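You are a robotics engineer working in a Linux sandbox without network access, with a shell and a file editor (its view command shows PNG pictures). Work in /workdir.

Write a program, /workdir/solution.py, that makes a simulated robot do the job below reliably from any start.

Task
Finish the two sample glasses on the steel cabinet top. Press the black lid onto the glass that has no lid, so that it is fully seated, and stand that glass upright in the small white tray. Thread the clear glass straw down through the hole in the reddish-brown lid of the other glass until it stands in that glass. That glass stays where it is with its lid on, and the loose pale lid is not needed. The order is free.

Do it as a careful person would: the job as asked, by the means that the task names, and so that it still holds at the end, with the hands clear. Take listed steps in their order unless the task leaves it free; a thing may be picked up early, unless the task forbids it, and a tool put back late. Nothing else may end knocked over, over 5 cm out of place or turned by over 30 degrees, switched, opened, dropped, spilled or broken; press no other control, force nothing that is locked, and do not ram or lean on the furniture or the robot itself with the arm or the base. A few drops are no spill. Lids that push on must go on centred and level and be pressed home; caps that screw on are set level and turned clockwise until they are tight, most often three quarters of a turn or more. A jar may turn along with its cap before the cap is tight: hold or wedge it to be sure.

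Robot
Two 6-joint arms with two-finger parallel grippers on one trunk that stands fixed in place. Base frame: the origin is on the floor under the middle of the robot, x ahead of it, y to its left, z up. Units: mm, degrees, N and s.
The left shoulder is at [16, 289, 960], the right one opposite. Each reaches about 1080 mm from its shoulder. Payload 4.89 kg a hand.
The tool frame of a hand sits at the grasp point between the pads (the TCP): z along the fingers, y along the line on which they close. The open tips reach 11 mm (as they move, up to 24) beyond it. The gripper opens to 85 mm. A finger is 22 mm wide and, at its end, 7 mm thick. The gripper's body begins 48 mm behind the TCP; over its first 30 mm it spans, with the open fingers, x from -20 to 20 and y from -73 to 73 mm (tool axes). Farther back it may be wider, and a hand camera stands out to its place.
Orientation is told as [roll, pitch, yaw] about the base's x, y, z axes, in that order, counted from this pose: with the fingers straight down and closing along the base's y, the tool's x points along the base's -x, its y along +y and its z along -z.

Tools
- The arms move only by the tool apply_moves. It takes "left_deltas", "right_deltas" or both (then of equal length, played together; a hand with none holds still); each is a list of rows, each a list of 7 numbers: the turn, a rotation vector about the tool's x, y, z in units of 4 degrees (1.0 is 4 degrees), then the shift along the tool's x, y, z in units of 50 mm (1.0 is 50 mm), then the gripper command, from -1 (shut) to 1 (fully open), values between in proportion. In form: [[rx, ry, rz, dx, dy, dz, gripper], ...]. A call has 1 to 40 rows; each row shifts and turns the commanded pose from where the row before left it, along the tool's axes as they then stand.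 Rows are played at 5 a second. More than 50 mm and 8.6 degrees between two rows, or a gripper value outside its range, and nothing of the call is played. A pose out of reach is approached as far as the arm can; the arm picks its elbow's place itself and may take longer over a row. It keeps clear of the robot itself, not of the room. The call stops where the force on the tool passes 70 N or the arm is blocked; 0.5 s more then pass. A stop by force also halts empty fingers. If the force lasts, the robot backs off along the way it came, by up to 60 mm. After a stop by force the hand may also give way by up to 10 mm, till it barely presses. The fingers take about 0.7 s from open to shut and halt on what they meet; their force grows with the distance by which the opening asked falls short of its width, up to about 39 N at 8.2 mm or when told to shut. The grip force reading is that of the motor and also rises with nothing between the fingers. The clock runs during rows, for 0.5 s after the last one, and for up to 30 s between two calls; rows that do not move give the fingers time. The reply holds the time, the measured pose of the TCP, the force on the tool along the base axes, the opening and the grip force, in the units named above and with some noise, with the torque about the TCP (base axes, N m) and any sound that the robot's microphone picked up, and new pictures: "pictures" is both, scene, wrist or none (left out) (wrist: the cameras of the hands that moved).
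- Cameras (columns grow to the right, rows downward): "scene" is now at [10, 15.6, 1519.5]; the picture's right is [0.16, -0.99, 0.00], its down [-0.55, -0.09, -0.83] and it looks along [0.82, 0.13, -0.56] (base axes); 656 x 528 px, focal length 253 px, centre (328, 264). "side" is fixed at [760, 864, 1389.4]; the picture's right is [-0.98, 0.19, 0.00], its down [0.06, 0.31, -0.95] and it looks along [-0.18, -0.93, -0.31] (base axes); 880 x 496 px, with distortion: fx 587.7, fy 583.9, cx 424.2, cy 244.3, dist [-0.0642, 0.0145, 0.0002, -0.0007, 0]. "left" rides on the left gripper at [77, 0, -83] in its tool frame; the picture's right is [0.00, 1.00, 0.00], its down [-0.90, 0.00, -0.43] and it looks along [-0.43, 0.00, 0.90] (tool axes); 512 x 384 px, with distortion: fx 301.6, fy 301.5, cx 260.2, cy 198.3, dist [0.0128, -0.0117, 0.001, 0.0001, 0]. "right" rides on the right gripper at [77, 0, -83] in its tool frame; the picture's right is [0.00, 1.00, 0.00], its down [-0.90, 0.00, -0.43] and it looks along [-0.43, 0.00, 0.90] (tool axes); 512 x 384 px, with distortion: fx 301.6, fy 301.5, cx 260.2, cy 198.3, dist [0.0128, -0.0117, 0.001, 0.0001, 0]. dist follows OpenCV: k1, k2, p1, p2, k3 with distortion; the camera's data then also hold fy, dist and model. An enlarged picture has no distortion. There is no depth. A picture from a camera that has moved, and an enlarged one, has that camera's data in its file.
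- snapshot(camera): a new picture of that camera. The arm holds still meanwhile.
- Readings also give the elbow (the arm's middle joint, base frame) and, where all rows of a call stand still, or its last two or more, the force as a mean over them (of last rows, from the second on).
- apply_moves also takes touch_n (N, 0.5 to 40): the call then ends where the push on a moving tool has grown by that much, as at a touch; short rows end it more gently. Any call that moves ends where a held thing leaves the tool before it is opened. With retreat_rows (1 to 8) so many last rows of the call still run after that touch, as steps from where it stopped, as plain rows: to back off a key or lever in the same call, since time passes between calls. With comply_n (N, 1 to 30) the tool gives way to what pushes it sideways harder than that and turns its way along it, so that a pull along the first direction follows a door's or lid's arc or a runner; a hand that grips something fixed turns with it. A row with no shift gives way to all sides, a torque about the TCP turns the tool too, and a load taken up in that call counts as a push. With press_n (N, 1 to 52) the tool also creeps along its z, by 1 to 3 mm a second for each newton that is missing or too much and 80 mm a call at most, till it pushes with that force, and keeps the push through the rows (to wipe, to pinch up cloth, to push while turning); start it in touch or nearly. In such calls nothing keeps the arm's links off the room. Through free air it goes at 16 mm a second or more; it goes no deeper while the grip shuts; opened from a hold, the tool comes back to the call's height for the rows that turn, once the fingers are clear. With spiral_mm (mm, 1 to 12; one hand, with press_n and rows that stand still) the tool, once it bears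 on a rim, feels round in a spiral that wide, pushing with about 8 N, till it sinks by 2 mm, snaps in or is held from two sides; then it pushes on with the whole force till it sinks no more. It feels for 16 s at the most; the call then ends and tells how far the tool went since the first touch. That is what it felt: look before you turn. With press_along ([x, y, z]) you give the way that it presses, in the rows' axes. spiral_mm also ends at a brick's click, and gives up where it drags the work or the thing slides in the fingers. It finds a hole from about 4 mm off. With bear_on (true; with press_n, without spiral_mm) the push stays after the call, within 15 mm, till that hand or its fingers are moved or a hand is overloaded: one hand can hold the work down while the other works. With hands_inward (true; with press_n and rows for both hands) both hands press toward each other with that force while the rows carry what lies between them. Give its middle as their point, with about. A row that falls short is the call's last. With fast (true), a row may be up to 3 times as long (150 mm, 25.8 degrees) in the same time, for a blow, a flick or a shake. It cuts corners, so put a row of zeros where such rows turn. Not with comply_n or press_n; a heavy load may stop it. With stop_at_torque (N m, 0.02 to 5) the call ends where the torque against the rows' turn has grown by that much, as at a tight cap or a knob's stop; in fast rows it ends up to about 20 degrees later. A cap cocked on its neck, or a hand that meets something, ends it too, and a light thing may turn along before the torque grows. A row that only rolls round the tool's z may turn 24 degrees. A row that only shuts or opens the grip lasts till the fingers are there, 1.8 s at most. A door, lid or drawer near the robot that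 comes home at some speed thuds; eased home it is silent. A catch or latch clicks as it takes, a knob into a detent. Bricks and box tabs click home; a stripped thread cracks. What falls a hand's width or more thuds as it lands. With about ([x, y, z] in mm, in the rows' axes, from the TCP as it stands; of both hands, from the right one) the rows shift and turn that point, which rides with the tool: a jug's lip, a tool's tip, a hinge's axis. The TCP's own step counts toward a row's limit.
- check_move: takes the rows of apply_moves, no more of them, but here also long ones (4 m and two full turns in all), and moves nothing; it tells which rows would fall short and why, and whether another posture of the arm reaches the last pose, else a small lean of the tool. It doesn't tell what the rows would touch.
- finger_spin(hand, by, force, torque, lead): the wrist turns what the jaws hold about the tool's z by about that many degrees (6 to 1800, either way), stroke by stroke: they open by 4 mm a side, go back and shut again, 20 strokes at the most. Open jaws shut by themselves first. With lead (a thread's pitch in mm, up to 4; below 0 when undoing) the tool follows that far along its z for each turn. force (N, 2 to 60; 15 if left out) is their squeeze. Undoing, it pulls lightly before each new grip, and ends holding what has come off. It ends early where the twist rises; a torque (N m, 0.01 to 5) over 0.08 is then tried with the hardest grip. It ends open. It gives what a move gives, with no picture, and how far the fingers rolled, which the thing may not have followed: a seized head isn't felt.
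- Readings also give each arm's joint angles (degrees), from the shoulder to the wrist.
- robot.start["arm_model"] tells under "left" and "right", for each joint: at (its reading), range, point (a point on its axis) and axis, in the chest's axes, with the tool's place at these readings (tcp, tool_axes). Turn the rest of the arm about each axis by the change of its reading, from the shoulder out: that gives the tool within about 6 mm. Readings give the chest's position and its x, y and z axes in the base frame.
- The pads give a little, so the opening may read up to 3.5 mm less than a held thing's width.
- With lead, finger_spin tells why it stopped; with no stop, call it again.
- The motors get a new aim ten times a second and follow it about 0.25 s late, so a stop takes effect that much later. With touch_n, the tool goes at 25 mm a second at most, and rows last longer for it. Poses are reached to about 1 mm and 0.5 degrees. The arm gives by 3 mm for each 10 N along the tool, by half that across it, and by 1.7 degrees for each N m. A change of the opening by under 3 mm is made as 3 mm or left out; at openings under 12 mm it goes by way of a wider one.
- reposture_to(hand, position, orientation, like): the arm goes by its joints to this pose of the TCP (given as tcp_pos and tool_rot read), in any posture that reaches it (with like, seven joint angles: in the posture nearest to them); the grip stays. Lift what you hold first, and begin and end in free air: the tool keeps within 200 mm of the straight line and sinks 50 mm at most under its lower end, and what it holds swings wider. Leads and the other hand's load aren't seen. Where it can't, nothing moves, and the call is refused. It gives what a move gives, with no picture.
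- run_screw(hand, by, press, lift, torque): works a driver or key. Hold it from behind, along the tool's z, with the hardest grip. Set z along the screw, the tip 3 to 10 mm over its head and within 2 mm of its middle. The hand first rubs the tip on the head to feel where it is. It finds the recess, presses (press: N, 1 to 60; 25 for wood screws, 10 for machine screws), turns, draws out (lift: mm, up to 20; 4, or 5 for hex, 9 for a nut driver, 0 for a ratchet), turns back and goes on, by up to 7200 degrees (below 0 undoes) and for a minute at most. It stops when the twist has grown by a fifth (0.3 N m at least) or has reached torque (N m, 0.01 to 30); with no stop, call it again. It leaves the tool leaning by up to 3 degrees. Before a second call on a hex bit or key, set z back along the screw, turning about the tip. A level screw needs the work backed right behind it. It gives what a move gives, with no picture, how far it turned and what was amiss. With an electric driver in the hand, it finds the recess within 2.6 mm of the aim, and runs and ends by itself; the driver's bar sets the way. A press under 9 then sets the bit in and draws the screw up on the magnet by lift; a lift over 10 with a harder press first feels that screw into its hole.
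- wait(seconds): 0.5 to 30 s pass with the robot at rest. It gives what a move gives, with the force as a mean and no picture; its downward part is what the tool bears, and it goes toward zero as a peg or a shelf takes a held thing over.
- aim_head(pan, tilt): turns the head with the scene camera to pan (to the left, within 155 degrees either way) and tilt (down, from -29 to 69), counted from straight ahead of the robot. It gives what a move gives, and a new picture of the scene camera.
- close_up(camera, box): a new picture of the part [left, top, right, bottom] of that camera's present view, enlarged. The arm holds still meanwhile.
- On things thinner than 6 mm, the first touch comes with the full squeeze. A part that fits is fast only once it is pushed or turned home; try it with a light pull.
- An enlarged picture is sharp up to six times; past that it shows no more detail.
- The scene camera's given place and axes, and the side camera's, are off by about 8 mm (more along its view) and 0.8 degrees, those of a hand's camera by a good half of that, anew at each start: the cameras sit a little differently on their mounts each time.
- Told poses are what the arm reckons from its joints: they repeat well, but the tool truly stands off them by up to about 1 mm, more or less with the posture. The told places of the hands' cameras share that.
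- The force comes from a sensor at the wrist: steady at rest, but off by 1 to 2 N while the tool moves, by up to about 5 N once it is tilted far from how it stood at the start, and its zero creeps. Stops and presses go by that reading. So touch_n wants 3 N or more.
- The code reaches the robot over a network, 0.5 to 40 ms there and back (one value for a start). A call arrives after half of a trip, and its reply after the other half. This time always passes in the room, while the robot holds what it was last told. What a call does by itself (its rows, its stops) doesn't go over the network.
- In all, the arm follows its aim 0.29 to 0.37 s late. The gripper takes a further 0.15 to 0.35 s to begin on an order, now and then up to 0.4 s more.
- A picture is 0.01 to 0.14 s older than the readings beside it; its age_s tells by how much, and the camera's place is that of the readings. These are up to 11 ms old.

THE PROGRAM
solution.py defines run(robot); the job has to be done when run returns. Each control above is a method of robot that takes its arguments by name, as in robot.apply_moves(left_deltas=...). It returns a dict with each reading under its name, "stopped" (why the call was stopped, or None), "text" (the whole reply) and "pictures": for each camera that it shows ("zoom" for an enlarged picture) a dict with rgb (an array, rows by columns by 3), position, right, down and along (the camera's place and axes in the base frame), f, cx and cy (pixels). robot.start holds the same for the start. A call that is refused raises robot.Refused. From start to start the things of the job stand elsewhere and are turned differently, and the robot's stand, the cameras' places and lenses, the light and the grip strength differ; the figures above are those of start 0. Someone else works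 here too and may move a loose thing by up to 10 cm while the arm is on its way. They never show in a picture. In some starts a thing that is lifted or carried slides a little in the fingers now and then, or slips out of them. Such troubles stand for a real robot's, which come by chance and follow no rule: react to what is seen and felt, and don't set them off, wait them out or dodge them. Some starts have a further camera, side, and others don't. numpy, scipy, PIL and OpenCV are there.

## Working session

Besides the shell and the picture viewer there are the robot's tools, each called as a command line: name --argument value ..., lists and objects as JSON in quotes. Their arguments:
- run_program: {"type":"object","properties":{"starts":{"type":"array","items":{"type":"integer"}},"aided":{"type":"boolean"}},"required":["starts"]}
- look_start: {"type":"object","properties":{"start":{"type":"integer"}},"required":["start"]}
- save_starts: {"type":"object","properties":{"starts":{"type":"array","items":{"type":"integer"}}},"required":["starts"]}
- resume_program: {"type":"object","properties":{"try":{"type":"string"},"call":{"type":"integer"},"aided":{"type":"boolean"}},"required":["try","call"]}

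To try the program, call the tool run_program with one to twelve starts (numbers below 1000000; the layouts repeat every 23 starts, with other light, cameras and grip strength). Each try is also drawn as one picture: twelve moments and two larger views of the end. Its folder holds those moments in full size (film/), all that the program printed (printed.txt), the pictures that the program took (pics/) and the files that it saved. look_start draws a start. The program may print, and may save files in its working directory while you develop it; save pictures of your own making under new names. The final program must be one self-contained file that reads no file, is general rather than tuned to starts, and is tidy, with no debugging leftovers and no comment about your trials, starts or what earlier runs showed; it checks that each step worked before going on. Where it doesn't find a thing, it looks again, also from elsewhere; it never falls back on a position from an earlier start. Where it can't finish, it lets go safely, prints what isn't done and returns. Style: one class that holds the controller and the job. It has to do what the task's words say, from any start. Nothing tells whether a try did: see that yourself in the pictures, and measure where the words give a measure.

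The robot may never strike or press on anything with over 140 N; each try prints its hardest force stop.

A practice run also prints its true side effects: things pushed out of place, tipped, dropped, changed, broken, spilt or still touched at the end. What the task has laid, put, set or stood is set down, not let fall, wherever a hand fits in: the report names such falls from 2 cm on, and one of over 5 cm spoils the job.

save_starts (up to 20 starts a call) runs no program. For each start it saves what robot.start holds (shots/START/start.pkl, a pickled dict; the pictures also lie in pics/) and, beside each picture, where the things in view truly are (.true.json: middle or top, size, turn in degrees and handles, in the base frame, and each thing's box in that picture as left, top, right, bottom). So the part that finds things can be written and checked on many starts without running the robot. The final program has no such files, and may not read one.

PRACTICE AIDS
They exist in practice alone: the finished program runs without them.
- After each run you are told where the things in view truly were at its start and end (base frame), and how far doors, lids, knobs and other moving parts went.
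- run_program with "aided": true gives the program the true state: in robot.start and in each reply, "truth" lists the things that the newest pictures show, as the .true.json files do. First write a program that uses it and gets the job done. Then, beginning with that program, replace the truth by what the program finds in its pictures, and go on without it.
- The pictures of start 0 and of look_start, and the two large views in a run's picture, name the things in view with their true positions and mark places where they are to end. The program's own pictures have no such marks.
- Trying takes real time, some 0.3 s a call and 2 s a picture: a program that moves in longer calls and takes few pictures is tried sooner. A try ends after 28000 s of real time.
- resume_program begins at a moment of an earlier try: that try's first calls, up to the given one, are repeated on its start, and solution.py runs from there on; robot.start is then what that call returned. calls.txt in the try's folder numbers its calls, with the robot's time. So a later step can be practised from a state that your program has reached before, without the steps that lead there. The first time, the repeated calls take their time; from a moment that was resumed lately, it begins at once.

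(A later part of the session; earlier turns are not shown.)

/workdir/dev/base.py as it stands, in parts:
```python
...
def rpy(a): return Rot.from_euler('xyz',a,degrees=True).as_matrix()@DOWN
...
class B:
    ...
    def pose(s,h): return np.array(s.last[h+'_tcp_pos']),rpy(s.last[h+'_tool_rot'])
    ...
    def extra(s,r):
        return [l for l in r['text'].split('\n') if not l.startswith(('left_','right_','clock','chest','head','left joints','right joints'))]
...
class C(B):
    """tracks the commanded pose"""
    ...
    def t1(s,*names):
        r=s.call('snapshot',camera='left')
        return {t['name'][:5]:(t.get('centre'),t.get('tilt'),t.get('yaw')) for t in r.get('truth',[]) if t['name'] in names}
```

```bash
cd /workdir; for r in 014_start0 015_start0 016_start0 026_start54 030_start54; do echo "=== $r"; sed -n '/^def run/,$p' runs/$r/solution.py; tail -n 40 runs/$r/printed.txt | cut -c1-220; done
```

```text
=== 014_start0
def run(robot):
    b=C(robot); b.g['left']=-1
    b.cmd['left']=(np.array([620,218,1094.]),rpy([0,0,0]))
    N=('black plastic lid','drinking glass')
    R=rpy([0,0,0])
    b.line('left',[622,219,1090],R,step=1); b.tr(*N)
    b.line('left',[622,219,1084],R,step=1); b.tr(*N)
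    for y in range(5,61,5):
        b.line('left',[622,219,1084],rpy([0,0,y]),turn=1)
    b.tr(*N)
    b.line('left',[622,219,1090],rpy([0,0,60]),step=1); b.tr(*N)
    b.line('left',[622,219,1090],R)
    b.line('left',[627,219,1090],R,step=1); b.tr(*N)
    b.line('left',[627,219,1044],R,step=2); b.tr(*N)
    b.zoom('side',[620,218,1070],60,False)
    b.line('left',[627,219,1066],R,step=3); b.tr(*N)
    b.save()
left path [ 621.5  219.2 1090.3] err [-0.5  0.2  0.3] 0.1 F [0.4, 0.2, -0.2] [-0.05, 0.07, 0.03] w 74.8 stop  t 19.4
   TRUE drinking glass [620.0, 218.0, 985.0] tilt 0 yaw 93.0 [911.0, 1059.0]
   TRUE black plastic lid [621.0, 218.0, 1080.0] tilt 0 yaw -45.0 [1063.0, 1097.0]
left path [ 621.8  219.  1085.9] err [-0.2  0.   1.9] 0.22 F [-0.7, 0.0, 4.5] [-0.04, -0.15, 0.03] w 74.8 stop  t 21.3
   TRUE drinking glass [620.0, 218.0, 985.0] tilt 0 yaw 93.0 [911.0, 1059.0]
   TRUE black plastic lid [621.0, 218.0, 1076.0] tilt 0 yaw -45.0 [1059.0, 1092.0]
left path [ 621.7  219.4 1085.6] err [-0.3  0.4  1.6] 0.32 F [0.2, -0.4, 2.1] [0.02, -0.03, 0.02] w 74.8 stop  t 22.9
left path [ 621.6  219.8 1085.7] err [-0.4  0.8  1.7] 0.3 F [-0.8, 0.8, 3.8] [-0.07, -0.08, 0.03] w 74.8 stop  t 24.5
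left path [ 621.6  219.4 1085.6] err [-0.4  0.4  1.6] 0.3 F [1.6, 0.9, 2.9] [-0.03, 0.16, 0.0] w 74.8 stop  t 26.2
left path [ 621.5  219.5 1085.6] err [-0.5  0.5  1.6] 0.22 F [0.1, 0.5, 3.5] [0.0, 0.07, 0.0] w 74.8 stop  t 27.9
left path [ 621.6  219.8 1085.6] err [-0.4  0.8  1.6] 0.24 F [1.2, -0.7, 3.6] [0.23, 0.04, 0.0] w 74.8 stop  t 29.6
left path [ 621.6  219.  1085.5] err [-0.4  0.   1.5] 0.54 F [-0.4, 0.7, 3.3] [0.01, 0.03, 0.0] w 74.8 stop  t 31.2
left path [ 621.7  219.2 1085.5] err [-0.3  0.2  1.5] 0.55 F [0.4, 0.5, 4.1] [0.03, 0.09, -0.02] w 74.8 stop  t 32.8
left path [ 621.5  219.3 1085.6] err [-0.5  0.3  1.6] 0.3 F [1.3, 0.6, 4.3] [0.0, 0.17, -0.02] w 74.8 stop  t 34.6
left path [ 621.3  219.5 1085.7] err [-0.7  0.5  1.7] 0.22 F [0.2, 1.0, 2.5] [-0.01, 0.0, 0.01] w 74.8 stop  t 36.4
left path [ 621.8  219.7 1085.5] err [-0.2  0.7  1.5] 0.46 F [0.7, 0.9, 3.9] [-0.06, 0.08, -0.01] w 74.8 stop  t 38.0
left path [ 621.5  219.7 1085.5] err [-0.5  0.7  1.5] 0.41 F [0.2, 1.0, 3.6] [-0.03, 0.08, -0.02] w 74.8 stop  t 39.6
left path [ 621.9  219.8 1085.5] err [-0.1  0.8  1.5] 0.41 F [-0.1, 1.3, 3.8] [-0.09, 0.0, 0.0] w 74.8 stop  t 41.2
   TRUE drinking glass [621.0, 218.0, 985.0] tilt 0 yaw 145.0 [911.0, 1059.0]
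   TRUE black plastic lid [621.0, 218.0, 1075.0] tilt 1 yaw 15.0 [1058.0, 1092.0]
left path [ 621.9  219.6 1090.4] err [-0.1  0.6  0.4] 0.32 F [0.7, 0.2, -0.7] [-0.02, 0.1, 0.01] w 74.8 stop  t 43.0
   TRUE drinking glass [621.0, 218.0, 985.0] tilt 0 yaw 145.0 [911.0, 1059.0]
   TRUE black plastic lid [621.0, 218.0, 1080.0] tilt 1 yaw 15.0 [1063.0, 1097.0]
left path [ 621.9  219.7 1090.1] err [-0.1  0.7  0.1] 0.25 F [0.0, 0.4, 0.2] [-0.03, -0.01, 0.01] w 74.8 stop  t 45.4
left path [ 626.5  219.2 1090. ] err [-0.5  0.2  0. ] 0.22 F [-0.2, 0.9, -0.5] [-0.12, -0.03, 0.01] w 74.8 stop  t 47.0
   TRUE drinking glass [621.0, 218.0, 985.0] tilt 0 yaw 145.0 [911.0, 1059.0]
   TRUE black plastic lid [626.0, 219.0, 1079.0] tilt 1 yaw -45.0 [1063.0, 1096.0]
left path [ 627.4  219.2 1060.5] err [ 0.4  0.2 16.5] 0.82 F [-0.5, 3.8, 33.7] [-0.12, 0.09, 0.05] w 74.8 stop  t 52.2
   TRUE drinking glass [621.0, 218.0, 985.0] tilt 0 yaw 145.0 [911.0, 1059.0]
   TRUE black plastic lid [626.0, 219.0, 1075.0] tilt 0 yaw -45.0 [1058.0, 1092.0]
zoom side [351.9  273.95 523.91 370.9 ] (497, 880, 3) 2975.8 374.2 -146.4 0.8
left path [ 627.   219.4 1066.4] err [0.  0.4 0.4] 0.22 F [0.1, 0.1, 0.4] [0.01, 0.02, 0.01] w 74.8 stop  t 54.4
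   TRUE drinking glass [621.0, 218.0, 985.0] tilt 0 yaw 145.0 [911.0, 1059.0]
   TRUE black plastic lid [625.0, 219.0, 1081.0] tilt 0 yaw -45.0 [1065.0, 1098.0]
=== 015_start0
def run(robot):
    b=C(robot); b.g['left']=-1
    b.cmd['left']=(np.array([627,219,1066.]),rpy([0,0,0]))
    N=('black plastic lid','drinking glass')
    R=rpy([0,0,0])
    b.line('left',[622.6,218.4,1064],R,step=1); b.tr(*N)
    for z in (1058,1055,1052,1049,1046,1043,1040,1037,1034):
        r=b.line('left',[622.6,218.4,z],R,step=3); b.tr(*N)
        print(b.extra(r))
    b.zoom('side',[620,218,1070],60,False)
    b.line('left',[622.6,218.4,1070],R,step=5); b.tr(*N)
    b.save()
left path [ 622.7  219.5 1060.9] err [0.1 1.1 2.9] 0.5 F [0.6, 0.2, 4.7] [0.02, 0.0, 0.01] w 74.4 stop  t 57.1
   TRUE drinking glass [621.0, 218.0, 985.0] tilt 0 yaw 145.0 [911.0, 1059.0]
   TRUE black plastic lid [621.0, 219.0, 1075.0] tilt 0 yaw -51.0 [1059.0, 1092.0]
[]
left path [ 622.6  219.3 1060.9] err [0.  0.9 5.9] 0.58 F [-0.4, 0.2, 11.5] [0.04, 0.07, 0.02] w 74.4 stop  t 57.9
   TRUE drinking glass [621.0, 218.0, 985.0] tilt 0 yaw 145.0 [911.0, 1059.0]
   TRUE black plastic lid [621.0, 218.0, 1075.0] tilt 0 yaw -51.0 [1059.0, 1092.0]
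[]
left path [ 622.7  219.3 1060.9] err [0.1 0.9 8.9] 0.58 F [-2.4, -0.3, 19.0] [0.17, 0.13, 0.01] w 74.4 stop  t 58.7
   TRUE drinking glass [621.0, 218.0, 985.0] tilt 0 yaw 145.0 [911.0, 1059.0]
   TRUE black plastic lid [621.0, 218.0, 1075.0] tilt 1 yaw -51.0 [1058.0, 1092.0]
[]
left path [ 622.8  219.3 1060.8] err [ 0.2  0.9 11.8] 0.67 F [0.0, 0.4, 23.5] [-0.02, 0.64, 0.05] w 74.4 stop  t 59.5
   TRUE drinking glass [621.0, 218.0, 985.0] tilt 0 yaw 145.0 [911.0, 1059.0]
   TRUE black plastic lid [621.0, 218.0, 1075.0] tilt 1 yaw -51.0 [1058.0, 1092.0]
[]
left path [ 622.9  219.2 1060.8] err [ 0.3  0.8 14.8] 0.77 F [0.1, 0.3, 29.3] [0.45, 0.09, 0.07] w 74.4 stop  t 60.3
   TRUE drinking glass [621.0, 218.0, 985.0] tilt 0 yaw 145.0 [911.0, 1059.0]
   TRUE black plastic lid [621.0, 218.0, 1075.0] tilt 1 yaw -51.0 [1058.0, 1092.0]
[]
left path [ 623.   219.1 1060.7] err [ 0.4  0.7 17.7] 1.09 F [-0.3, 0.0, 37.2] [0.32, 0.44, 0.02] w 74.4 stop  t 61.1
   TRUE drinking glass [621.0, 218.0, 985.0] tilt 0 yaw 145.0 [911.0, 1059.0]
   TRUE black plastic lid [621.0, 218.0, 1075.0] tilt 1 yaw -51.0 [1058.0, 1092.0]
[]
left path [ 622.9  218.7 1060.3] err [ 0.3  0.3 20.3] 1.23 F [1.9, 0.7, 40.8] [0.41, 0.5, 0.03] w 74.8 stop  t 61.9
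   TRUE drinking glass [621.0, 218.0, 985.0] tilt 0 yaw 145.0 [911.0, 1059.0]
   TRUE black plastic lid [621.0, 218.0, 1075.0] tilt 1 yaw -51.0 [1058.0, 1093.0]
[]
left path [ 623.   218.7 1059.1] err [ 0.4  0.3 22.1] 1.09 F [0.8, 0.6, 44.8] [0.42, 0.49, 0.08] w 75.6 stop  t 62.7
   TRUE drinking glass [621.0, 218.0, 985.0] tilt 0 yaw 145.0 [911.0, 1059.0]
   TRUE black plastic lid [621.0, 218.0, 1075.0] tilt 2 yaw -51.0 [1057.0, 1093.0]
[]
left path [ 623.1  218.6 1058.6] err [ 0.5  0.2 24.6] 1.44 F [-1.6, 1.4, 51.2] [0.41, 0.7, -0.05] w 76.0 stop  t 63.5
   TRUE drinking glass [621.0, 218.0, 985.0] tilt 0 yaw 145.0 [911.0, 1059.0]
   TRUE black plastic lid [621.0, 218.0, 1075.0] tilt 3 yaw -52.0 [1056.0, 1093.0]
[]
zoom side [351.9  273.95 523.91 370.9 ] (497, 880, 3) 2975.8 374.2 -146.4 0.7
left path [ 622.1  218.6 1070.1] err [-0.5  0.2  0.1] 0.2 F [0.3, 0.8, -0.8] [-0.09, 0.04, 0.0] w 76.0 stop  t 65.7
   TRUE drinking glass [620.0, 218.0, 985.0] tilt 0 yaw 145.0 [911.0, 1059.0]
   TRUE black plastic lid [621.0, 218.0, 1086.0] tilt 3 yaw -52.0 [1068.0, 1105.0]
=== 016_start0
def run(robot):
    b=C(robot); b.g['left']=-1
    b.cmd['left']=(np.array([620,218,1094.]),rpy([0,0,0]))
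    N=('black plastic lid','drinking glass')
    R=rpy([0,0,0])
    plug=np.array([1.0,-0.8,26.8])
    def at(e,R): return e-R@plug
    mouth=np.array([620,218.4,1059.])
    def step(t,x,z,**k):
        Rk=rpy([0,t,0])
        with contextlib.redirect_stdout(io.StringIO()):
            b.line('left',at(mouth+[x,0,z],Rk),Rk,about=plug,**k)
            r=b.still('left',3)
        p,Rm=b.pose('left'); print(t,x,z,'plug',p+Rm@plug-mouth,r['left_tool_rot'],r['left_wrist_force'],r['left_wrist_torque'],b.t1(*N))
    step(10,-3,8,step=5,turn=3)
    step(10,-3,1.5,step=1)
    step(10,1,1.5,step=0.7)
    for t,x,z in ((10,2,0.5),(10,2.5,-0.5),(10,3,-1.5),(10,3.5,-2.5),(10,4,-3.5),(9,4.5,-3.5),(8,5,-3.5),(7,5.5,-3.5),(6,6,-3.5),(5,6,-4),(4,6,-5),(3,6,-6),(2,6,-7),(1,6,-8),(0,6,-9),(-1,6,-10),(-3,6,-11)):
        step(t,x,z,step=0.5,turn=0.5)
    b.zoom('side',[620,218,1070],60)
    b.save()
10 -3 8 plug [-3.64  0.73  8.18] [0.3, 10.0, 0.1] [0.7, -0.6, 0.2] [0.07, 0.11, 0.01] {'drink': ([620.0, 218.0, 985.0], 0, 93.0), 'black': ([619.0, 219.0, 1083.0], 10, -45.0)}
10 -3 1.5 plug [-2.54  0.83  2.38] [0.3, 10.0, 0.1] [0.2, -0.1, 0.7] [0.03, 0.0, 0.01] {'drink': ([620.0, 218.0, 985.0], 0, 93.0), 'black': ([620.0, 219.0, 1077.0], 10, -45.0)}
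10 1 1.5 plug [1.26 0.43 1.48] [0.3, 10.0, 0.1] [0.3, -0.2, 0.2] [0.03, 0.04, 0.01] {'drink': ([621.0, 219.0, 985.0], 0, 93.0), 'black': ([624.0, 219.0, 1077.0], 10, -45.0)}
10 2 0.5 plug [2.36 0.63 0.58] [0.3, 10.0, 0.1] [0.2, -0.2, 0.4] [0.03, 0.03, 0.02] {'drink': ([622.0, 219.0, 985.0], 0, 93.0), 'black': ([625.0, 219.0, 1076.0], 10, -45.0)}
10 2.5 -0.5 plug [ 2.96  0.73 -0.32] [0.3, 10.0, 0.1] [0.3, 0.2, 0.6] [0.0, 0.02, 0.01] {'drink': ([623.0, 219.0, 985.0], 0, 93.0), 'black': ([626.0, 219.0, 1075.0], 10, -45.0)}
10 3 -1.5 plug [ 2.96  0.78 -0.42] [0.2, 10.0, 0.1] [0.3, 0.0, 3.5] [0.0, 0.03, 0.01] {'drink': ([623.0, 219.0, 985.0], 0, 93.0), 'black': ([626.0, 219.0, 1075.0], 10, -45.0)}
10 3.5 -2.5 plug [ 3.52  0.75 -0.51] [0.1, 10.1, 0.0] [-1.1, 0.4, 6.2] [-0.17, 0.06, 0.01] {'drink': ([624.0, 219.0, 985.0], 0, 92.0), 'black': ([626.0, 219.0, 1075.0], 10, -46.0)}
10 4 -3.5 plug [ 3.76  0.45 -0.52] [0.1, 10.0, 0.0] [-0.4, 0.3, 7.9] [-0.12, 0.11, 0.0] {'drink': ([624.0, 219.0, 985.0], 0, 92.0), 'black': ([626.0, 219.0, 1075.0], 10, -46.0)}
9 4.5 -3.5 plug [ 4.42  0.11 -0.51] [-0.2, 9.0, 0.0] [-0.9, 0.8, 8.6] [-0.22, 0.07, 0.01] {'drink': ([624.0, 219.0, 985.0], 0, 92.0), 'black': ([627.0, 219.0, 1075.0], 9, -45.0)}
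8 5 -3.5 plug [ 5.28 -0.34 -0.5 ] [-0.3, 8.0, 0.0] [-1.6, -0.1, 7.9] [-0.09, 0.0, 0.0] {'drink': ([625.0, 219.0, 985.0], 0, 92.0), 'black': ([627.0, 219.0, 1075.0], 8, -45.0)}
7 5.5 -3.5 plug [ 5.29 -0.49 -0.37] [-0.2, 7.1, -0.1] [-0.6, 0.0, 8.8] [-0.23, 0.13, 0.0] {'drink': ([625.0, 219.0, 985.0], 0, 92.0), 'black': ([627.0, 218.0, 1075.0], 7, -45.0)}
6 6 -3.5 plug [ 5.86 -0.08 -0.54] [-0.4, 6.1, -0.1] [-0.1, 0.5, 7.7] [-0.22, 0.2, 0.01] {'drink': ([626.0, 219.0, 985.0], 0, 92.0), 'black': ([627.0, 219.0, 1075.0], 7, -45.0)}
5 6 -4 plug [ 5.91 -0.48 -0.51] [-0.4, 4.9, -0.1] [-0.4, 0.4, 10.6] [-0.31, 0.19, 0.03] {'drink': ([626.0, 219.0, 985.0], 1, 92.0), 'black': ([627.0, 218.0, 1075.0], 5, -45.0)}
4 6 -5 plug [ 6.19 -0.43 -0.45] [-0.5, 4.1, -0.1] [-1.2, 1.5, 11.3] [-0.54, 0.12, 0.03] {'drink': ([626.0, 219.0, 985.0], 1, 91.0), 'black': ([627.0, 218.0, 1075.0], 5, -45.0)}
3 6 -6 plug [ 6.   -0.12 -0.6 ] [-0.9, 3.0, -0.1] [-0.7, 1.3, 14.2] [-0.57, 0.19, 0.02] {'drink': ([626.0, 219.0, 985.0], 0, 91.0), 'black': ([627.0, 219.0, 1075.0], 4, -45.0)}
2 6 -7 plug [ 6.22 -0.27 -0.53] [-0.8, 2.1, -0.1] [-0.6, 0.6, 13.7] [-0.48, 0.2, 0.01] {'drink': ([626.0, 219.0, 985.0], 0, 91.0), 'black': ([627.0, 219.0, 1075.0], 3, -45.0)}
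1 6 -8 plug [ 6.13 -0.38 -0.47] [-0.6, 1.0, -0.1] [0.0, 0.6, 15.4] [-0.41, 0.25, 0.01] {'drink': ([626.0, 219.0, 985.0], 1, 91.0), 'black': ([626.0, 218.0, 1075.0], 2, -45.0)}
0 6 -9 plug [ 6.4  -0.23 -0.69] [-0.5, 0.2, -0.1] [-1.7, 0.7, 17.7] [-0.46, 0.11, 0.01] {'drink': ([626.0, 219.0, 985.0], 0, 91.0), 'black': ([627.0, 219.0, 1075.0], 2, -45.0)}
-1 6 -10 plug [ 7.26 -0.17 -1.2 ] [-0.8, -1.2, -0.1] [-0.9, 0.8, 19.7] [-0.34, 0.18, 0.01] {'drink': ([626.0, 219.0, 985.0], 0, 91.0), 'black': ([627.0, 219.0, 1075.0], 3, -45.0)}
-3 6 -11 plug [ 7.24 -0.28 -1.5 ] [-0.6, -3.3, -0.1] [-1.1, 1.3, 18.9] [-0.52, 0.06, 0.0] {'drink': ([626.0, 219.0, 985.0], 0, 91.0), 'black': ([626.0, 219.0, 1075.0], 3, -45.0)}
zoom side [351.9  273.95 523.91 370.9 ] (497, 880, 3) 2975.8 374.2 -146.4 0.8
=== 026_start54
def run(robot):
    b=C(robot); b.g={'left':-1,'right':-1}
    G=np.array([600,51,0.]); a=np.array([0,0,18.])
    Rk=rpy([10,0,0]); b.cmd['left']=(G+[0,1,1078.5-18]-Rk@a,Rk)
    print(b.pose('left')[0],b.cmd['left'][0])
    N=('dark bamboo lid','dark-lidded drinking glass')
    def q(f,*a,**k):
        with contextlib.redirect_stdout(io.StringIO()): return f(*a,**k)
    def t():
        r=b.call('snapshot',camera='left')
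        return [(t.get('centre'),t.get('tilt')) for t in r.get('truth',[]) if t['name'] in N]
    def mv(z,roll=0,dy=0):
        Rk=rpy([roll,0,0])
        r0=q(b.line,'left',G+[0,1+dy,z-18]-Rk@a,Rk,step=1,turn=1,about=a); r=q(b.still,'left',4)
        p,Rm=b.pose('left')
        print(z,roll,dy,p+Rm@[0,0,21.5],r['left_tool_rot'],r['left_wrist_force'],r['left_wrist_torque'],r['right_tcp_pos'],b.extra(r0),t())
        return r0
    b.call('close_up',camera='scene',box=[280,230,380,310])
    mv(1078.5,10,-2); mv(1078.5,10,-4)
    for roll in (8,6,4,3,2,1,0,-1): mv(1078.5,roll,-4)
    for z in (1076,1074,1072): mv(z,0,-2)
[ 599.8   48.  1078.4] [ 600.     48.87 1078.23]
1078.5 10 -2 [ 599.76   50.41 1057.34] [10.2, 0.1, 0.1] [1.0, 3.0, 0.9] [0.04, 0.02, 0.02] [596.0, 46.0, 1021.5] [] [([600.0, 50.0, 985.0], 0), ([600.0, 49.0, 1065.0], 10)]
1078.5 10 -4 [ 599.56   49.24 1057.35] [10.3, 0.1, 0.1] [2.0, 5.7, 1.4] [0.09, 0.05, 0.03] [596.2, 44.9, 1021.6] [] [([600.0, 49.0, 985.0], 0), ([600.0, 48.0, 1065.0], 10)]
1078.5 8 -4 [ 600.03   48.7  1057.23] [8.3, -0.1, 0.2] [0.3, 6.3, 1.5] [0.1, -0.05, 0.02] [596.7, 44.5, 1021.5] [] [([600.0, 49.0, 985.0], 0), ([600.0, 48.0, 1065.0], 8)]
1078.5 6 -4 [ 599.96   48.68 1057.12] [6.1, 0.1, 0.1] [-0.2, 5.9, 0.7] [0.1, 0.04, 0.02] [596.7, 44.5, 1021.6] [] [([600.0, 49.0, 985.0], 0), ([600.0, 48.0, 1065.0], 6)]
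1078.5 4 -4 [ 599.73   48.96 1057.17] [4.7, -0.1, 0.2] [0.4, 5.4, 1.1] [0.14, 0.02, 0.01] [596.6, 44.8, 1021.5] [] [([600.0, 49.0, 985.0], 0), ([600.0, 48.0, 1065.0], 5)]
1078.5 3 -4 [ 599.9    48.45 1057.54] [3.6, 0.0, 0.1] [-0.2, 6.5, 1.2] [0.22, 0.0, 0.02] [596.7, 44.4, 1021.5] [] [([600.0, 48.0, 985.0], 0), ([601.0, 48.0, 1065.0], 4)]
1078.5 2 -4 [ 599.71   48.58 1057.92] [2.6, -0.3, 0.1] [0.0, 6.0, 3.9] [0.23, -0.01, -0.01] [596.5, 44.6, 1021.5] [] [([600.0, 49.0, 985.0], 0), ([600.0, 48.0, 1065.0], 3)]
1078.5 1 -4 [ 599.4    48.23 1057.31] [1.4, 0.0, 0.2] [1.2, 6.2, 1.7] [0.11, 0.03, 0.0] [596.3, 44.4, 1021.5] [] [([600.0, 49.0, 985.0], 0), ([600.0, 48.0, 1065.0], 1)]
1078.5 0 -4 [ 599.34   48.38 1056.9 ] [0.2, -0.1, 0.0] [1.3, 6.5, 0.3] [0.03, 0.04, 0.0] [596.4, 44.6, 1021.6] [] [([600.0, 49.0, 985.0], 0), ([600.0, 48.0, 1064.0], 0)]
1078.5 -1 -4 [ 599.58   48.25 1056.6 ] [-0.4, -0.2, 0.1] [0.1, 6.1, 0.5] [0.14, 0.06, -0.01] [596.6, 44.5, 1021.6] [] [([600.0, 49.0, 985.0], 0), ([600.0, 48.0, 1064.0], 1)]
1076 0 -2 [ 599.77   49.48 1055.6 ] [0.2, -0.2, 0.2] [0.0, 2.9, 2.8] [0.02, 0.05, 0.0] [596.6, 45.4, 1021.5] [] [([600.0, 49.0, 985.0], 0), ([600.0, 49.0, 1063.0], 0)]
1074 0 -2 [ 599.67   49.38 1054.5 ] [0.2, -0.2, 0.2] [0.6, 3.5, 3.4] [0.02, 0.07, 0.0] [596.6, 45.3, 1021.5] [] [([600.0, 49.0, 985.0], 0), ([600.0, 49.0, 1062.0], 1)]
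1072 0 -2 [ 599.87   49.28 1053.  ] [0.2, -0.2, 0.2] [-0.2, 3.2, 3.8] [0.07, 0.05, -0.01] [596.6, 45.3, 1021.5] [] [([600.0, 49.0, 985.0], 0), ([600.0, 49.0, 1060.0], 1)]
=== 030_start54
def run(robot):
    b=C(robot); b.g={'left':-1,'right':-1}
    G=np.array([600,51,0.]); a=np.array([0,0,18.])
    Rk=rpy([10,0,0]); b.cmd['left']=(G+[0,1,1078.5-18]-Rk@a,Rk)
    N=('dark bamboo lid','dark-lidded drinking glass')
    def q(f,*a,**k):
        with contextlib.redirect_stdout(io.StringIO()): return f(*a,**k)
    def mv(z,roll=0,dy=0,pr=True):
        Rk=rpy([roll,0,0])
        r0=q(b.line,'left',G+[0,1+dy,z-18]-Rk@a,Rk,step=1,turn=1,about=a); r=q(b.still,'left',4)
        p,Rm=b.pose('left')
        if pr: print(z,roll,dy,p+Rm@[0,0,21.5]-G-[0,0,1058.7],r['left_tool_rot'],r['left_wrist_force'],r['left_wrist_torque'],b.extra(r0))
        return r0
    mv(1078.5,10,-4)
    for up in (1.5,3,5,12):
        print('up',up)
        if up>6:
            mv(1082,10,2); mv(1078.5+up,10,2); mv(1082,10,2); mv(1082,10,-4)
        else: mv(1078.5+up,10,-4)
        mv(1077.5,10,-4)
        for roll in (8,6,4,2,1,0): mv(1078,roll,-4)
        mv(1076,0,-2); mv(1078.5,0,-2,False); mv(1078.5,10,-2,False); mv(1078.5,10,-4)
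1078 1 -4 [-0.52 -2.34 -0.49] [1.5, -0.2, 0.0] [1.1, 6.3, 3.6] [0.24, -0.03, 0.02] []
1078 0 -4 [-0.34 -2.13 -1.6 ] [0.2, 0.1, 0.1] [0.8, 5.0, 1.7] [0.13, 0.04, 0.01] []
1076 0 -2 [-0.14 -1.46 -2.2 ] [0.1, 0.1, 0.1] [0.2, 2.9, 3.1] [0.08, 0.06, 0.0] []
1078.5 10 -4 [ 0.02 -1.66 -1.15] [10.3, -0.1, 0.3] [-0.4, 6.4, 2.9] [0.09, 0.05, 0.04] []
up 3
1081.5 10 -4 [-0.22 -1.72 -0.85] [10.4, 0.0, 0.3] [0.2, 6.0, -2.1] [0.09, 0.04, 0.05] []
1077.5 10 -4 [ 0.02 -1.86 -1.15] [10.3, -0.1, 0.3] [-0.5, 6.5, 4.9] [0.07, 0.05, 0.04] []
1078 8 -4 [-0.17 -1.92 -1.66] [8.5, -0.1, 0.1] [0.1, 6.2, 2.3] [0.16, 0.0, 0.04] []
1078 6 -4 [-0.08 -2.34 -1.77] [6.3, 0.2, 0.1] [-0.6, 6.0, 1.5] [0.09, 0.12, 0.0] []
1078 4 -4 [ 0.07 -2.18 -2.03] [4.6, -0.2, 0.2] [-0.4, 5.8, 1.3] [0.22, 0.0, 0.0] []
1078 2 -4 [-0.47 -2.15 -1.17] [2.8, -0.1, 0.2] [0.8, 5.7, 3.6] [0.31, -0.04, 0.01] []
1078 1 -4 [-0.4  -2.36 -0.79] [1.7, 0.0, 0.0] [-0.4, 6.9, 4.4] [0.27, 0.06, 0.01] []
1078 0 -4 [-0.36 -2.15 -1.3 ] [0.4, -0.1, 0.1] [-1.2, 5.3, 2.6] [0.04, 0.05, 0.02] []
1076 0 -2 [-0.43 -1.39 -2.2 ] [0.3, -0.2, 0.1] [-0.6, 2.7, 4.9] [0.07, 0.03, 0.01] []
1078.5 10 -4 [-0.31 -1.56 -1.65] [10.3, 0.0, 0.2] [-1.1, 6.6, 3.0] [0.09, -0.05, 0.02] []
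up 5
1083.5 10 -4 [-0.59 -1.72 -0.05] [10.4, 0.2, 0.3] [0.0, 5.6, -4.6] [0.16, 0.02, 0.05] []
1077.5 10 -4 [-0.12 -1.99 -1.16] [10.2, 0.0, 0.3] [-0.6, 6.7, 4.7] [0.06, 0.01, 0.05] []
1078 8 -4 [-0.11 -2.02 -1.96] [8.5, 0.0, 0.1] [-0.2, 6.7, 3.0] [0.1, -0.03, 0.03] []
1078 6 -4 [-0.03 -2.5  -2.47] [6.4, -0.2, 0.2] [-1.1, 6.7, 2.1] [0.06, 0.03, 0.01] []
1078 4 -4 [-0.53 -2.11 -1.93] [4.5, -0.2, 0.0] [-0.1, 6.0, 1.8] [0.24, -0.02, 0.03] []
1078 2 -4 [-0.15 -2.19 -1.58] [2.7, -0.4, 0.1] [-0.6, 6.4, 4.1] [0.36, 0.03, 0.02] []
1078 1 -4 [-0.16 -2.06 -1.19] [1.7, -0.1, 0.1] [-0.6, 5.4, 3.5] [0.27, 0.03, 0.02] []
1078 0 -4 [-0.14 -2.69 -1.5 ] [0.3, 0.1, 0.2] [-0.4, 6.7, 2.0] [0.11, 0.11, 0.0] []
1076 0 -2 [-0.3  -1.56 -2.1 ] [0.1, 0.0, 0.2] [-0.5, 3.4, 5.1] [0.06, 0.03, 0.01] []
1078.5 10 -4 [-0.39 -1.87 -1.57] [10.0, 0.2, 0.2] [-0.8, 7.2, 3.0] [0.03, -0.02, 0.02] []
up 12
1082 10 2 [-0.84  2.42  1.21] [9.7, 0.1, 0.1] [0.5, 0.0, 1.2] [-0.05, 0.04, 0.02] []
1090.5 10 2 [-1.14  2.32  9.51] [9.7, 0.1, 0.1] [0.1, 0.2, -0.6] [-0.01, 0.0, 0.01] []
1082 10 2 [-0.74  2.52  1.31] [9.7, 0.1, 0.1] [0.2, 0.3, 1.0] [-0.09, -0.03, 0.03] []
1082 10 -4 [-0.48 -2.37  1.63] [10.0, 0.2, 0.1] [-0.8, 6.1, 1.6] [0.09, -0.02, -0.01] []
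1077.5 10 -4 [-0.55 -2.47 -0.07] [10.0, 0.1, 0.2] [-0.4, 7.1, 7.6] [0.1, 0.03, 0.02] []
1078 8 -4 [-0.25 -2.1  -0.27] [8.3, 0.1, 0.2] [0.1, 6.1, 6.9] [0.15, 0.2, 0.05] []
1078 6 -4 [-0.07 -2.54 -0.47] [6.3, -0.1, 0.1] [-1.1, 7.1, 4.7] [0.15, 0.08, 0.02] []
1078 4 -4 [-0.03 -2.51 -0.33] [4.5, -0.2, 0.2] [0.2, 6.4, 6.5] [0.24, -0.07, 0.02] []
1078 2 -4 [-0.07 -2.75 -0.07] [2.8, -0.1, 0.2] [1.2, 6.7, 7.3] [0.33, 0.03, 0.03] []
1078 1 -4 [-0.36 -2.7   0.11] [1.6, -0.1, 0.2] [-0.6, 7.1, 7.7] [0.29, -0.07, 0.01] []
1078 0 -4 [-0.43 -2.61  0.3 ] [0.5, -0.2, 0.1] [0.6, 6.6, 6.2] [0.27, -0.09, 0.04] []
1076 0 -2 [ 0.24 -1.69  0.2 ] [0.3, -0.1, 0.2] [1.0, 4.1, 9.8] [0.15, 0.11, 0.08] []
1078.5 10 -4 [-0.49 -1.93 -1.17] [10.1, 0.2, 0.2] [1.4, 7.0, 2.7] [0.11, 0.07, 0.02] []
```

```bash
cd /workdir; cat > dev/e1.py <<'EOF'
import io,contextlib
def run(robot):
    b=C(robot); b.g={'left':-1,'right':-1}
    G=np.array([600,50.5,0.]); R=rpy([0,0,0]); a=np.array([0,0,21.3])
    N=('dark bamboo lid','dark-lidded drinking glass')
    def q(f,*a,**k):
        with contextlib.redirect_stdout(io.StringIO()): return f(*a,**k)
    def show(tag,r0):
        r=q(b.still,'left',3); p,Rm=b.pose('left')
        d=p+Rm@a-G-[0,0,1058.9]; F=np.array(r['left_wrist_force']); T=np.array(r['left_wrist_torque'])-np.cross(Rm@a/1000,F)
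        t=list(b.t1(*N).values())
        print(tag,d,r['left_tool_rot'],F,T,np.array(r['right_tcp_pos'])-[596.5,46.5,1021.5],b.extra(r0),b.extra(r),t[0][1:],t[1])
        return d[2]
    def P(x,y,z,th=1,yaw=0):
        Rk=rpy([th,0,0])@Rot.from_euler('z',-yaw,degrees=True).as_matrix()
        return G+[x,y,1058.9+z]-Rk@a,Rk
    b.cmd['left']=(np.array([600,50,1095.]),R)
    def mv(*p,step=0.7,pr=True):
        r0=q(b.line,'left',*P(*p),step=step,turn=2,about=a)
        if pr: return show(p,r0)
    th=14
    mv(0,4,12,th,step=5); mv(0,4,2,th,step=2); mv(0,-1,2,th)
    for z in (0,-2,-4,-6,-8):
        mv(0,-1,z,th)
        for x in (2,-2,0): mv(x,-1,z,th)
    for z in (-4,0,2): mv(0,-1,z,th)
EOF
cat dev/base.py dev/e1.py > solution.py
```

```text
(no output)
```

resume_program --try "runs/019_start8" --call 46 --aided true

```text
start 8: the program ran to its end; ended at 115 s after 78 calls; force stops 0; side effects: lidded glass/cap was pushed out of place; lidded glass/cap came off; lidded glass is still touched; lidded glass/cap is still touched; picture: runs/055_start8/film.png
truly, at the start (base frame, mm): drinking glass middle [447.0, 127.0, 985.0], turned 84.0 degrees; white weighing tray top [595.0, 222.0, 913.0], turned 132.0 degrees; glass straw middle [682.0, -226.0, 915.0], turned -3.0 degrees; dark-lidded drinking glass middle [600.0, 50.0, 985.0], turned 148.0 degrees; dark bamboo lid middle [600.0, 50.0, 1058.0], turned 148.0 degrees; black plastic lid middle [460.0, -35.0, 927.0], turned -45.0 degrees
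truly, at the end (base frame, mm): drinking glass middle [447.0, 127.0, 985.0], turned 84.0 degrees; white weighing tray top [595.0, 222.0, 913.0], turned 132.0 degrees; glass straw middle [682.0, -226.0, 915.0], turned -3.0 degrees; dark-lidded drinking glass middle [601.0, 50.0, 985.0], turned 148.0 degrees; dark bamboo lid middle [600.0, 47.0, 1069.0], turned 148.0 degrees; black plastic lid middle [460.0, -35.0, 927.0], turned -45.0 degrees; weighing tray middle [595.0, 222.0, 917.0], turned 132.0 degrees; top supply cabinet drawer middle [618.0, 89.0, 779.0], slid to 0.0 (shut 0.0, open 475.0); second supply cabinet drawer middle [618.0, 89.0, 635.0], slid to 0.0 (shut 0.0, open 475.0); bamboo lid middle [976.0, 71.0, 919.0], turned -45.0 degrees
truly, parts that move: top supply cabinet drawer slides from 0 (shut) to 475 (open) mm: 0 at the start, 0 to 0 on the way, 0 at the end; second supply cabinet drawer slides from 0 (shut) to 475 (open) mm: 0 at the start, 0 to 0 on the way, 0 at the end
] [14.1, 0.2, 0.1] [0.  4.7 1.5] [-0.12  0.06 -0.02] [ 0.5 -0.9  1.1] [] [] (0, 148.0) ([600.0, 48.0, 1066.0], 14, 149.0)
(0, -1, -4, 14) [ 0.05 -1.25 -0.27] [14.0, 0.1, 0.2] [-0.5  5.   3.8] [-0.22  0.06 -0.01] [ 0.7 -0.9  0.9] [] [] (0, 148.0) ([601.0, 48.0, 1066.0], 14, 149.0)
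(2, -1, -4, 14) [ 0.87 -1.45 -0.37] [14.0, 0.3, 0.2] [-3.   5.2  4.3] [-0.25  0.06 -0.01] [ 1.2 -1.2  0.9] [] [] (1, 148.0) ([601.0, 48.0, 1066.0], 14, 149.0)
(-2, -1, -4, 14) [-0.99 -1.15 -0.37] [14.0, -0.1, 0.3] [3.1 4.5 3.7] [-0.1   0.15  0.09] [ 0.1 -1.1  0.8] [] [] (1, 148.0) ([600.0, 48.0, 1066.0], 14, 149.0)
(0, -1, -4, 14) [ 0.05 -1.35 -0.47] [14.0, 0.1, 0.2] [0.3 4.4 3.8] [-0.09  0.14  0.  ] [ 0.6 -1.2  0.8] [] [] (1, 148.0) ([600.0, 47.0, 1066.0], 14, 149.0)
(0, -1, -6, 14) [ 0.28 -1.52 -0.59] [13.8, 0.0, 0.2] [-0.6  4.9  7.7] [-0.24  0.08  0.04] [ 0.7 -1.4  1. ] [] [] (1, 148.0) ([601.0, 47.0, 1066.0], 14, 149.0)
(2, -1, -6, 14) [ 1.01 -1.72 -0.49] [13.8, 0.2, 0.2] [-3.9  4.9  8.3] [-0.2   0.04 -0.01] [ 1.2 -1.6  1.1] [] [] (1, 148.0) ([601.0, 47.0, 1066.0], 14, 149.0)
(-2, -1, -6, 14) [-0.75 -1.72 -0.49] [13.8, -0.2, 0.3] [2.9 4.7 7.9] [-0.22  0.07  0.05] [ 0.  -1.2  0.9] [] [] (1, 148.0) ([600.0, 47.0, 1066.0], 14, 149.0)
(0, -1, -6, 14) [-0.12 -1.82 -0.59] [13.8, 0.0, 0.2] [-0.4  5.1  8.3] [-0.25  0.08  0.03] [ 0.6 -1.3  0.9] [] [] (1, 148.0) ([600.0, 47.0, 1066.0], 14, 149.0)
(0, -1, -8, 14) [ 0.12 -1.99 -0.9 ] [13.6, -0.1, 0.2] [-1.1  5.7 11.9] [-0.39  0.05  0.02] [ 0.7 -1.5  1. ] [] [] (1, 148.0) ([601.0, 47.0, 1066.0], 13, 149.0)
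(2, -1, -8, 14) [ 0.85 -1.96 -1.19] [13.7, 0.1, 0.2] [-4.2  6.  12.4] [-0.36  0.04  0.04] [ 1.2 -1.6  1.1] [] [] (1, 148.0) ([601.0, 47.0, 1065.0], 13, 148.0)
(-2, -1, -8, 14) [-0.76 -1.62 -1.59] [13.8, -0.2, 0.4] [ 2.6  5.4 10.1] [-0.3   0.09  0.11] [ 0.2 -1.6  1. ] [] [] (1, 148.0) ([600.0, 47.0, 1065.0], 13, 148.0)
(0, -1, -8, 14) [ 0.07 -1.52 -1.59] [13.8, 0.0, 0.3] [-0.6  5.6 10.6] [-0.35  0.08  0.05] [ 0.7 -1.6  0.9] [] [] (1, 148.0) ([600.0, 47.0, 1065.0], 13, 148.0)
(0, -1, -4, 14) [ 0.2  -1.31 -1.36] [14.1, 0.2, 0.3] [-0.9  4.9  2.6] [-0.13  0.1   0.08] [ 0.8 -1.5  0.9] [] [] (1, 148.0) ([600.0, 47.0, 1065.0], 13, 148.0)
(0, -1, 0, 14) [-0.03 -0.8  -0.83] [14.4, 0.3, 0.2] [-0.2  3.9 -2.9] [0.06 0.11 0.04] [ 0.9 -0.8  0.9] [] [] (1, 148.0) ([600.0, 48.0, 1066.0], 13, 148.0)
(0, -1, 2, 14) [-0.13 -1.14  2.66] [14.3, 0.3, 0.2] [ 0.1  3.2 -1.2] [-0.02  0.08  0.  ] [ 0.8 -0.5  0.9] [] [] (1, 148.0) ([600.0, 47.0, 1069.0], 13, 148.0)
```

```bash
cd /workdir; d=$(ls -d runs/*|tail -1); echo $d; cut -c1-230 $d/printed.txt
```

```text
runs/055_start8
(0, 4, 12, 14) [-0.18  3.29 11.94] [14.1, 0.2, 0.1] [ 0.3  0.2 -0.4] [-0.04  0.09  0.01] [0.6 0.3 0.7] [] [] (0, 148.0) ([601.0, 52.0, 1078.0], 14, 149.0)
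(0, 4, 2, 14) [0.16 3.08 4.21] [13.8, 0.1, 0.1] [0.  0.6 3.6] [-0.15  0.11 -0.01] [0.6 0.3 0.8] [] [] (0, 148.0) ([600.0, 52.0, 1070.0], 14, 149.0)
(0, -1, 2, 14) [ 0.21 -0.78  2.25] [14.2, 0.2, 0.2] [0.5 3.4 0.1] [-0.04  0.08  0.  ] [ 0.4 -0.6  0.5] [] [] (0, 148.0) ([601.0, 48.0, 1069.0], 14, 149.0)
(0, -1, 0, 14) [ 0.21 -0.91  2.14] [14.1, 0.2, 0.2] [0.1 4.  1.7] [-0.11  0.08  0.  ] [ 0.5 -0.7  0.6] [] [] (0, 148.0) ([601.0, 48.0, 1069.0], 14, 149.0)
(2, -1, 0, 14) [ 0.87 -1.18  2.05] [14.2, 0.3, 0.2] [-3.3  4.5  2.4] [-0.12 -0.03 -0.05] [ 1.4 -0.9  0.7] [] [] (0, 148.0) ([602.0, 47.0, 1068.0], 14, 149.0)
(-2, -1, 0, 14) [-1.03 -1.48  2.15] [14.2, 0.0, 0.3] [2.9 3.9 0.2] [-0.    0.05  0.04] [-0.1 -0.7  0.8] [] [] (0, 148.0) ([599.0, 48.0, 1068.0], 14, 149.0)
(0, -1, 0, 14) [-0.19 -1.18  1.85] [14.2, 0.2, 0.2] [0.8 4.6 0.8] [-0.11  0.13  0.  ] [ 0.3 -0.7  0.7] [] [] (0, 148.0) ([600.0, 48.0, 1068.0], 14, 149.0)
(0, -1, -2, 14) [-0.05 -1.21  0.84] [14.1, 0.1, 0.2] [-0.4  5.1  2.9] [-0.18  0.03  0.01] [ 0.6 -1.2  0.7] [] [] (0, 148.0) ([601.0, 48.0, 1067.0], 14, 149.0)
(2, -1, -2, 14) [ 0.97 -1.18  0.55] [14.2, 0.3, 0.2] [-3.2  5.   2.4] [-0.15  0.   -0.02] [ 1.6 -1.1  0.7] [] [] (0, 148.0) ([601.0, 48.0, 1067.0], 14, 149.0)
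(-2, -1, -2, 14) [-1.03 -1.01  0.34] [14.1, 0.0, 0.3] [3.4 4.4 1.4] [-0.11  0.14  0.06] [-0.1 -0.8  1.2] [] [] (1, 148.0) ([599.0, 48.0, 1066.0], 14, 149.0)
(0, -1, -2, 14) [-0.18 -1.21  0.14] [14.1, 0.2, 0.1] [0.  4.7 1.5] [-0.12  0.06 -0.02] [ 0.5 -0.9  1.1] [] [] (0, 148.0) ([600.0, 48.0, 1066.0], 14, 149.0)
(0, -1, -4, 14) [ 0.05 -1.25 -0.27] [14.0, 0.1, 0.2] [-0.5  5.   3.8] [-0.22  0.06 -0.01] [ 0.7 -0.9  0.9] [] [] (0, 148.0) ([601.0, 48.0, 1066.0], 14, 149.0)
(2, -1, -4, 14) [ 0.87 -1.45 -0.37] [14.0, 0.3, 0.2] [-3.   5.2  4.3] [-0.25  0.06 -0.01] [ 1.2 -1.2  0.9] [] [] (1, 148.0) ([601.0, 48.0, 1066.0], 14, 149.0)
(-2, -1, -4, 14) [-0.99 -1.15 -0.37] [14.0, -0.1, 0.3] [3.1 4.5 3.7] [-0.1   0.15  0.09] [ 0.1 -1.1  0.8] [] [] (1, 148.0) ([600.0, 48.0, 1066.0], 14, 149.0)
(0, -1, -4, 14) [ 0.05 -1.35 -0.47] [14.0, 0.1, 0.2] [0.3 4.4 3.8] [-0.09  0.14  0.  ] [ 0.6 -1.2  0.8] [] [] (1, 148.0) ([600.0, 47.0, 1066.0], 14, 149.0)
(0, -1, -6, 14) [ 0.28 -1.52 -0.59] [13.8, 0.0, 0.2] [-0.6  4.9  7.7] [-0.24  0.08  0.04] [ 0.7 -1.4  1. ] [] [] (1, 148.0) ([601.0, 47.0, 1066.0], 14, 149.0)
(2, -1, -6, 14) [ 1.01 -1.72 -0.49] [13.8, 0.2, 0.2] [-3.9  4.9  8.3] [-0.2   0.04 -0.01] [ 1.2 -1.6  1.1] [] [] (1, 148.0) ([601.0, 47.0, 1066.0], 14, 149.0)
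(-2, -1, -6, 14) [-0.75 -1.72 -0.49] [13.8, -0.2, 0.3] [2.9 4.7 7.9] [-0.22  0.07  0.05] [ 0.  -1.2  0.9] [] [] (1, 148.0) ([600.0, 47.0, 1066.0], 14, 149.0)
(0, -1, -6, 14) [-0.12 -1.82 -0.59] [13.8, 0.0, 0.2] [-0.4  5.1  8.3] [-0.25  0.08  0.03] [ 0.6 -1.3  0.9] [] [] (1, 148.0) ([600.0, 47.0, 1066.0], 14, 149.0)
(0, -1, -8, 14) [ 0.12 -1.99 -0.9 ] [13.6, -0.1, 0.2] [-1.1  5.7 11.9] [-0.39  0.05  0.02] [ 0.7 -1.5  1. ] [] [] (1, 148.0) ([601.0, 47.0, 1066.0], 13, 149.0)
(2, -1, -8, 14) [ 0.85 -1.96 -1.19] [13.7, 0.1, 0.2] [-4.2  6.  12.4] [-0.36  0.04  0.04] [ 1.2 -1.6  1.1] [] [] (1, 148.0) ([601.0, 47.0, 1065.0], 13, 148.0)
(-2, -1, -8, 14) [-0.76 -1.62 -1.59] [13.8, -0.2, 0.4] [ 2.6  5.4 10.1] [-0.3   0.09  0.11] [ 0.2 -1.6  1. ] [] [] (1, 148.0) ([600.0, 47.0, 1065.0], 13, 148.0)
(0, -1, -8, 14) [ 0.07 -1.52 -1.59] [13.8, 0.0, 0.3] [-0.6  5.6 10.6] [-0.35  0.08  0.05] [ 0.7 -1.6  0.9] [] [] (1, 148.0) ([600.0, 47.0, 1065.0], 13, 148.0)
(0, -1, -4, 14) [ 0.2  -1.31 -1.36] [14.1, 0.2, 0.3] [-0.9  4.9  2.6] [-0.13  0.1   0.08] [ 0.8 -1.5  0.9] [] [] (1, 148.0) ([600.0, 47.0, 1065.0], 13, 148.0)
(0, -1, 0, 14) [-0.03 -0.8  -0.83] [14.4, 0.3, 0.2] [-0.2  3.9 -2.9] [0.06 0.11 0.04] [ 0.9 -0.8  0.9] [] [] (1, 148.0) ([600.0, 48.0, 1066.0], 13, 148.0)
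(0, -1, 2, 14) [-0.13 -1.14  2.66] [14.3, 0.3, 0.2] [ 0.1  3.2 -1.2] [-0.02  0.08  0.  ] [ 0.8 -0.5  0.9] [] [] (1, 148.0) ([600.0, 47.0, 1069.0], 13, 148.0)
```

```bash
cd /workdir; python - <<'EOF'
s=open('dev/e1.py').read()
i=s.index("    th=14")
s=s[:i]+'''    th=14
    mv(0,4,12,th,step=5,pr=False); mv(0,4,5,th,step=2,pr=False); mv(0,-1,3,th,pr=False)
    for z in (-2,-5,-8):
        mv(0,-1,z,th)
        for x in (2,-2,0): mv(x,-1,z,th,pr=z==-8)
    for th in (12,10,8,6,4,3,2,1,0,-1): mv(0,-3,-6,th)
    for z in (-8,-10,-12,-14,-17): mv(0,-1,z,0)
'''
open('dev/e1.py','w').write(s)
EOF
cat dev/base.py dev/e1.py > solution.py
```

```text
(no output)
```

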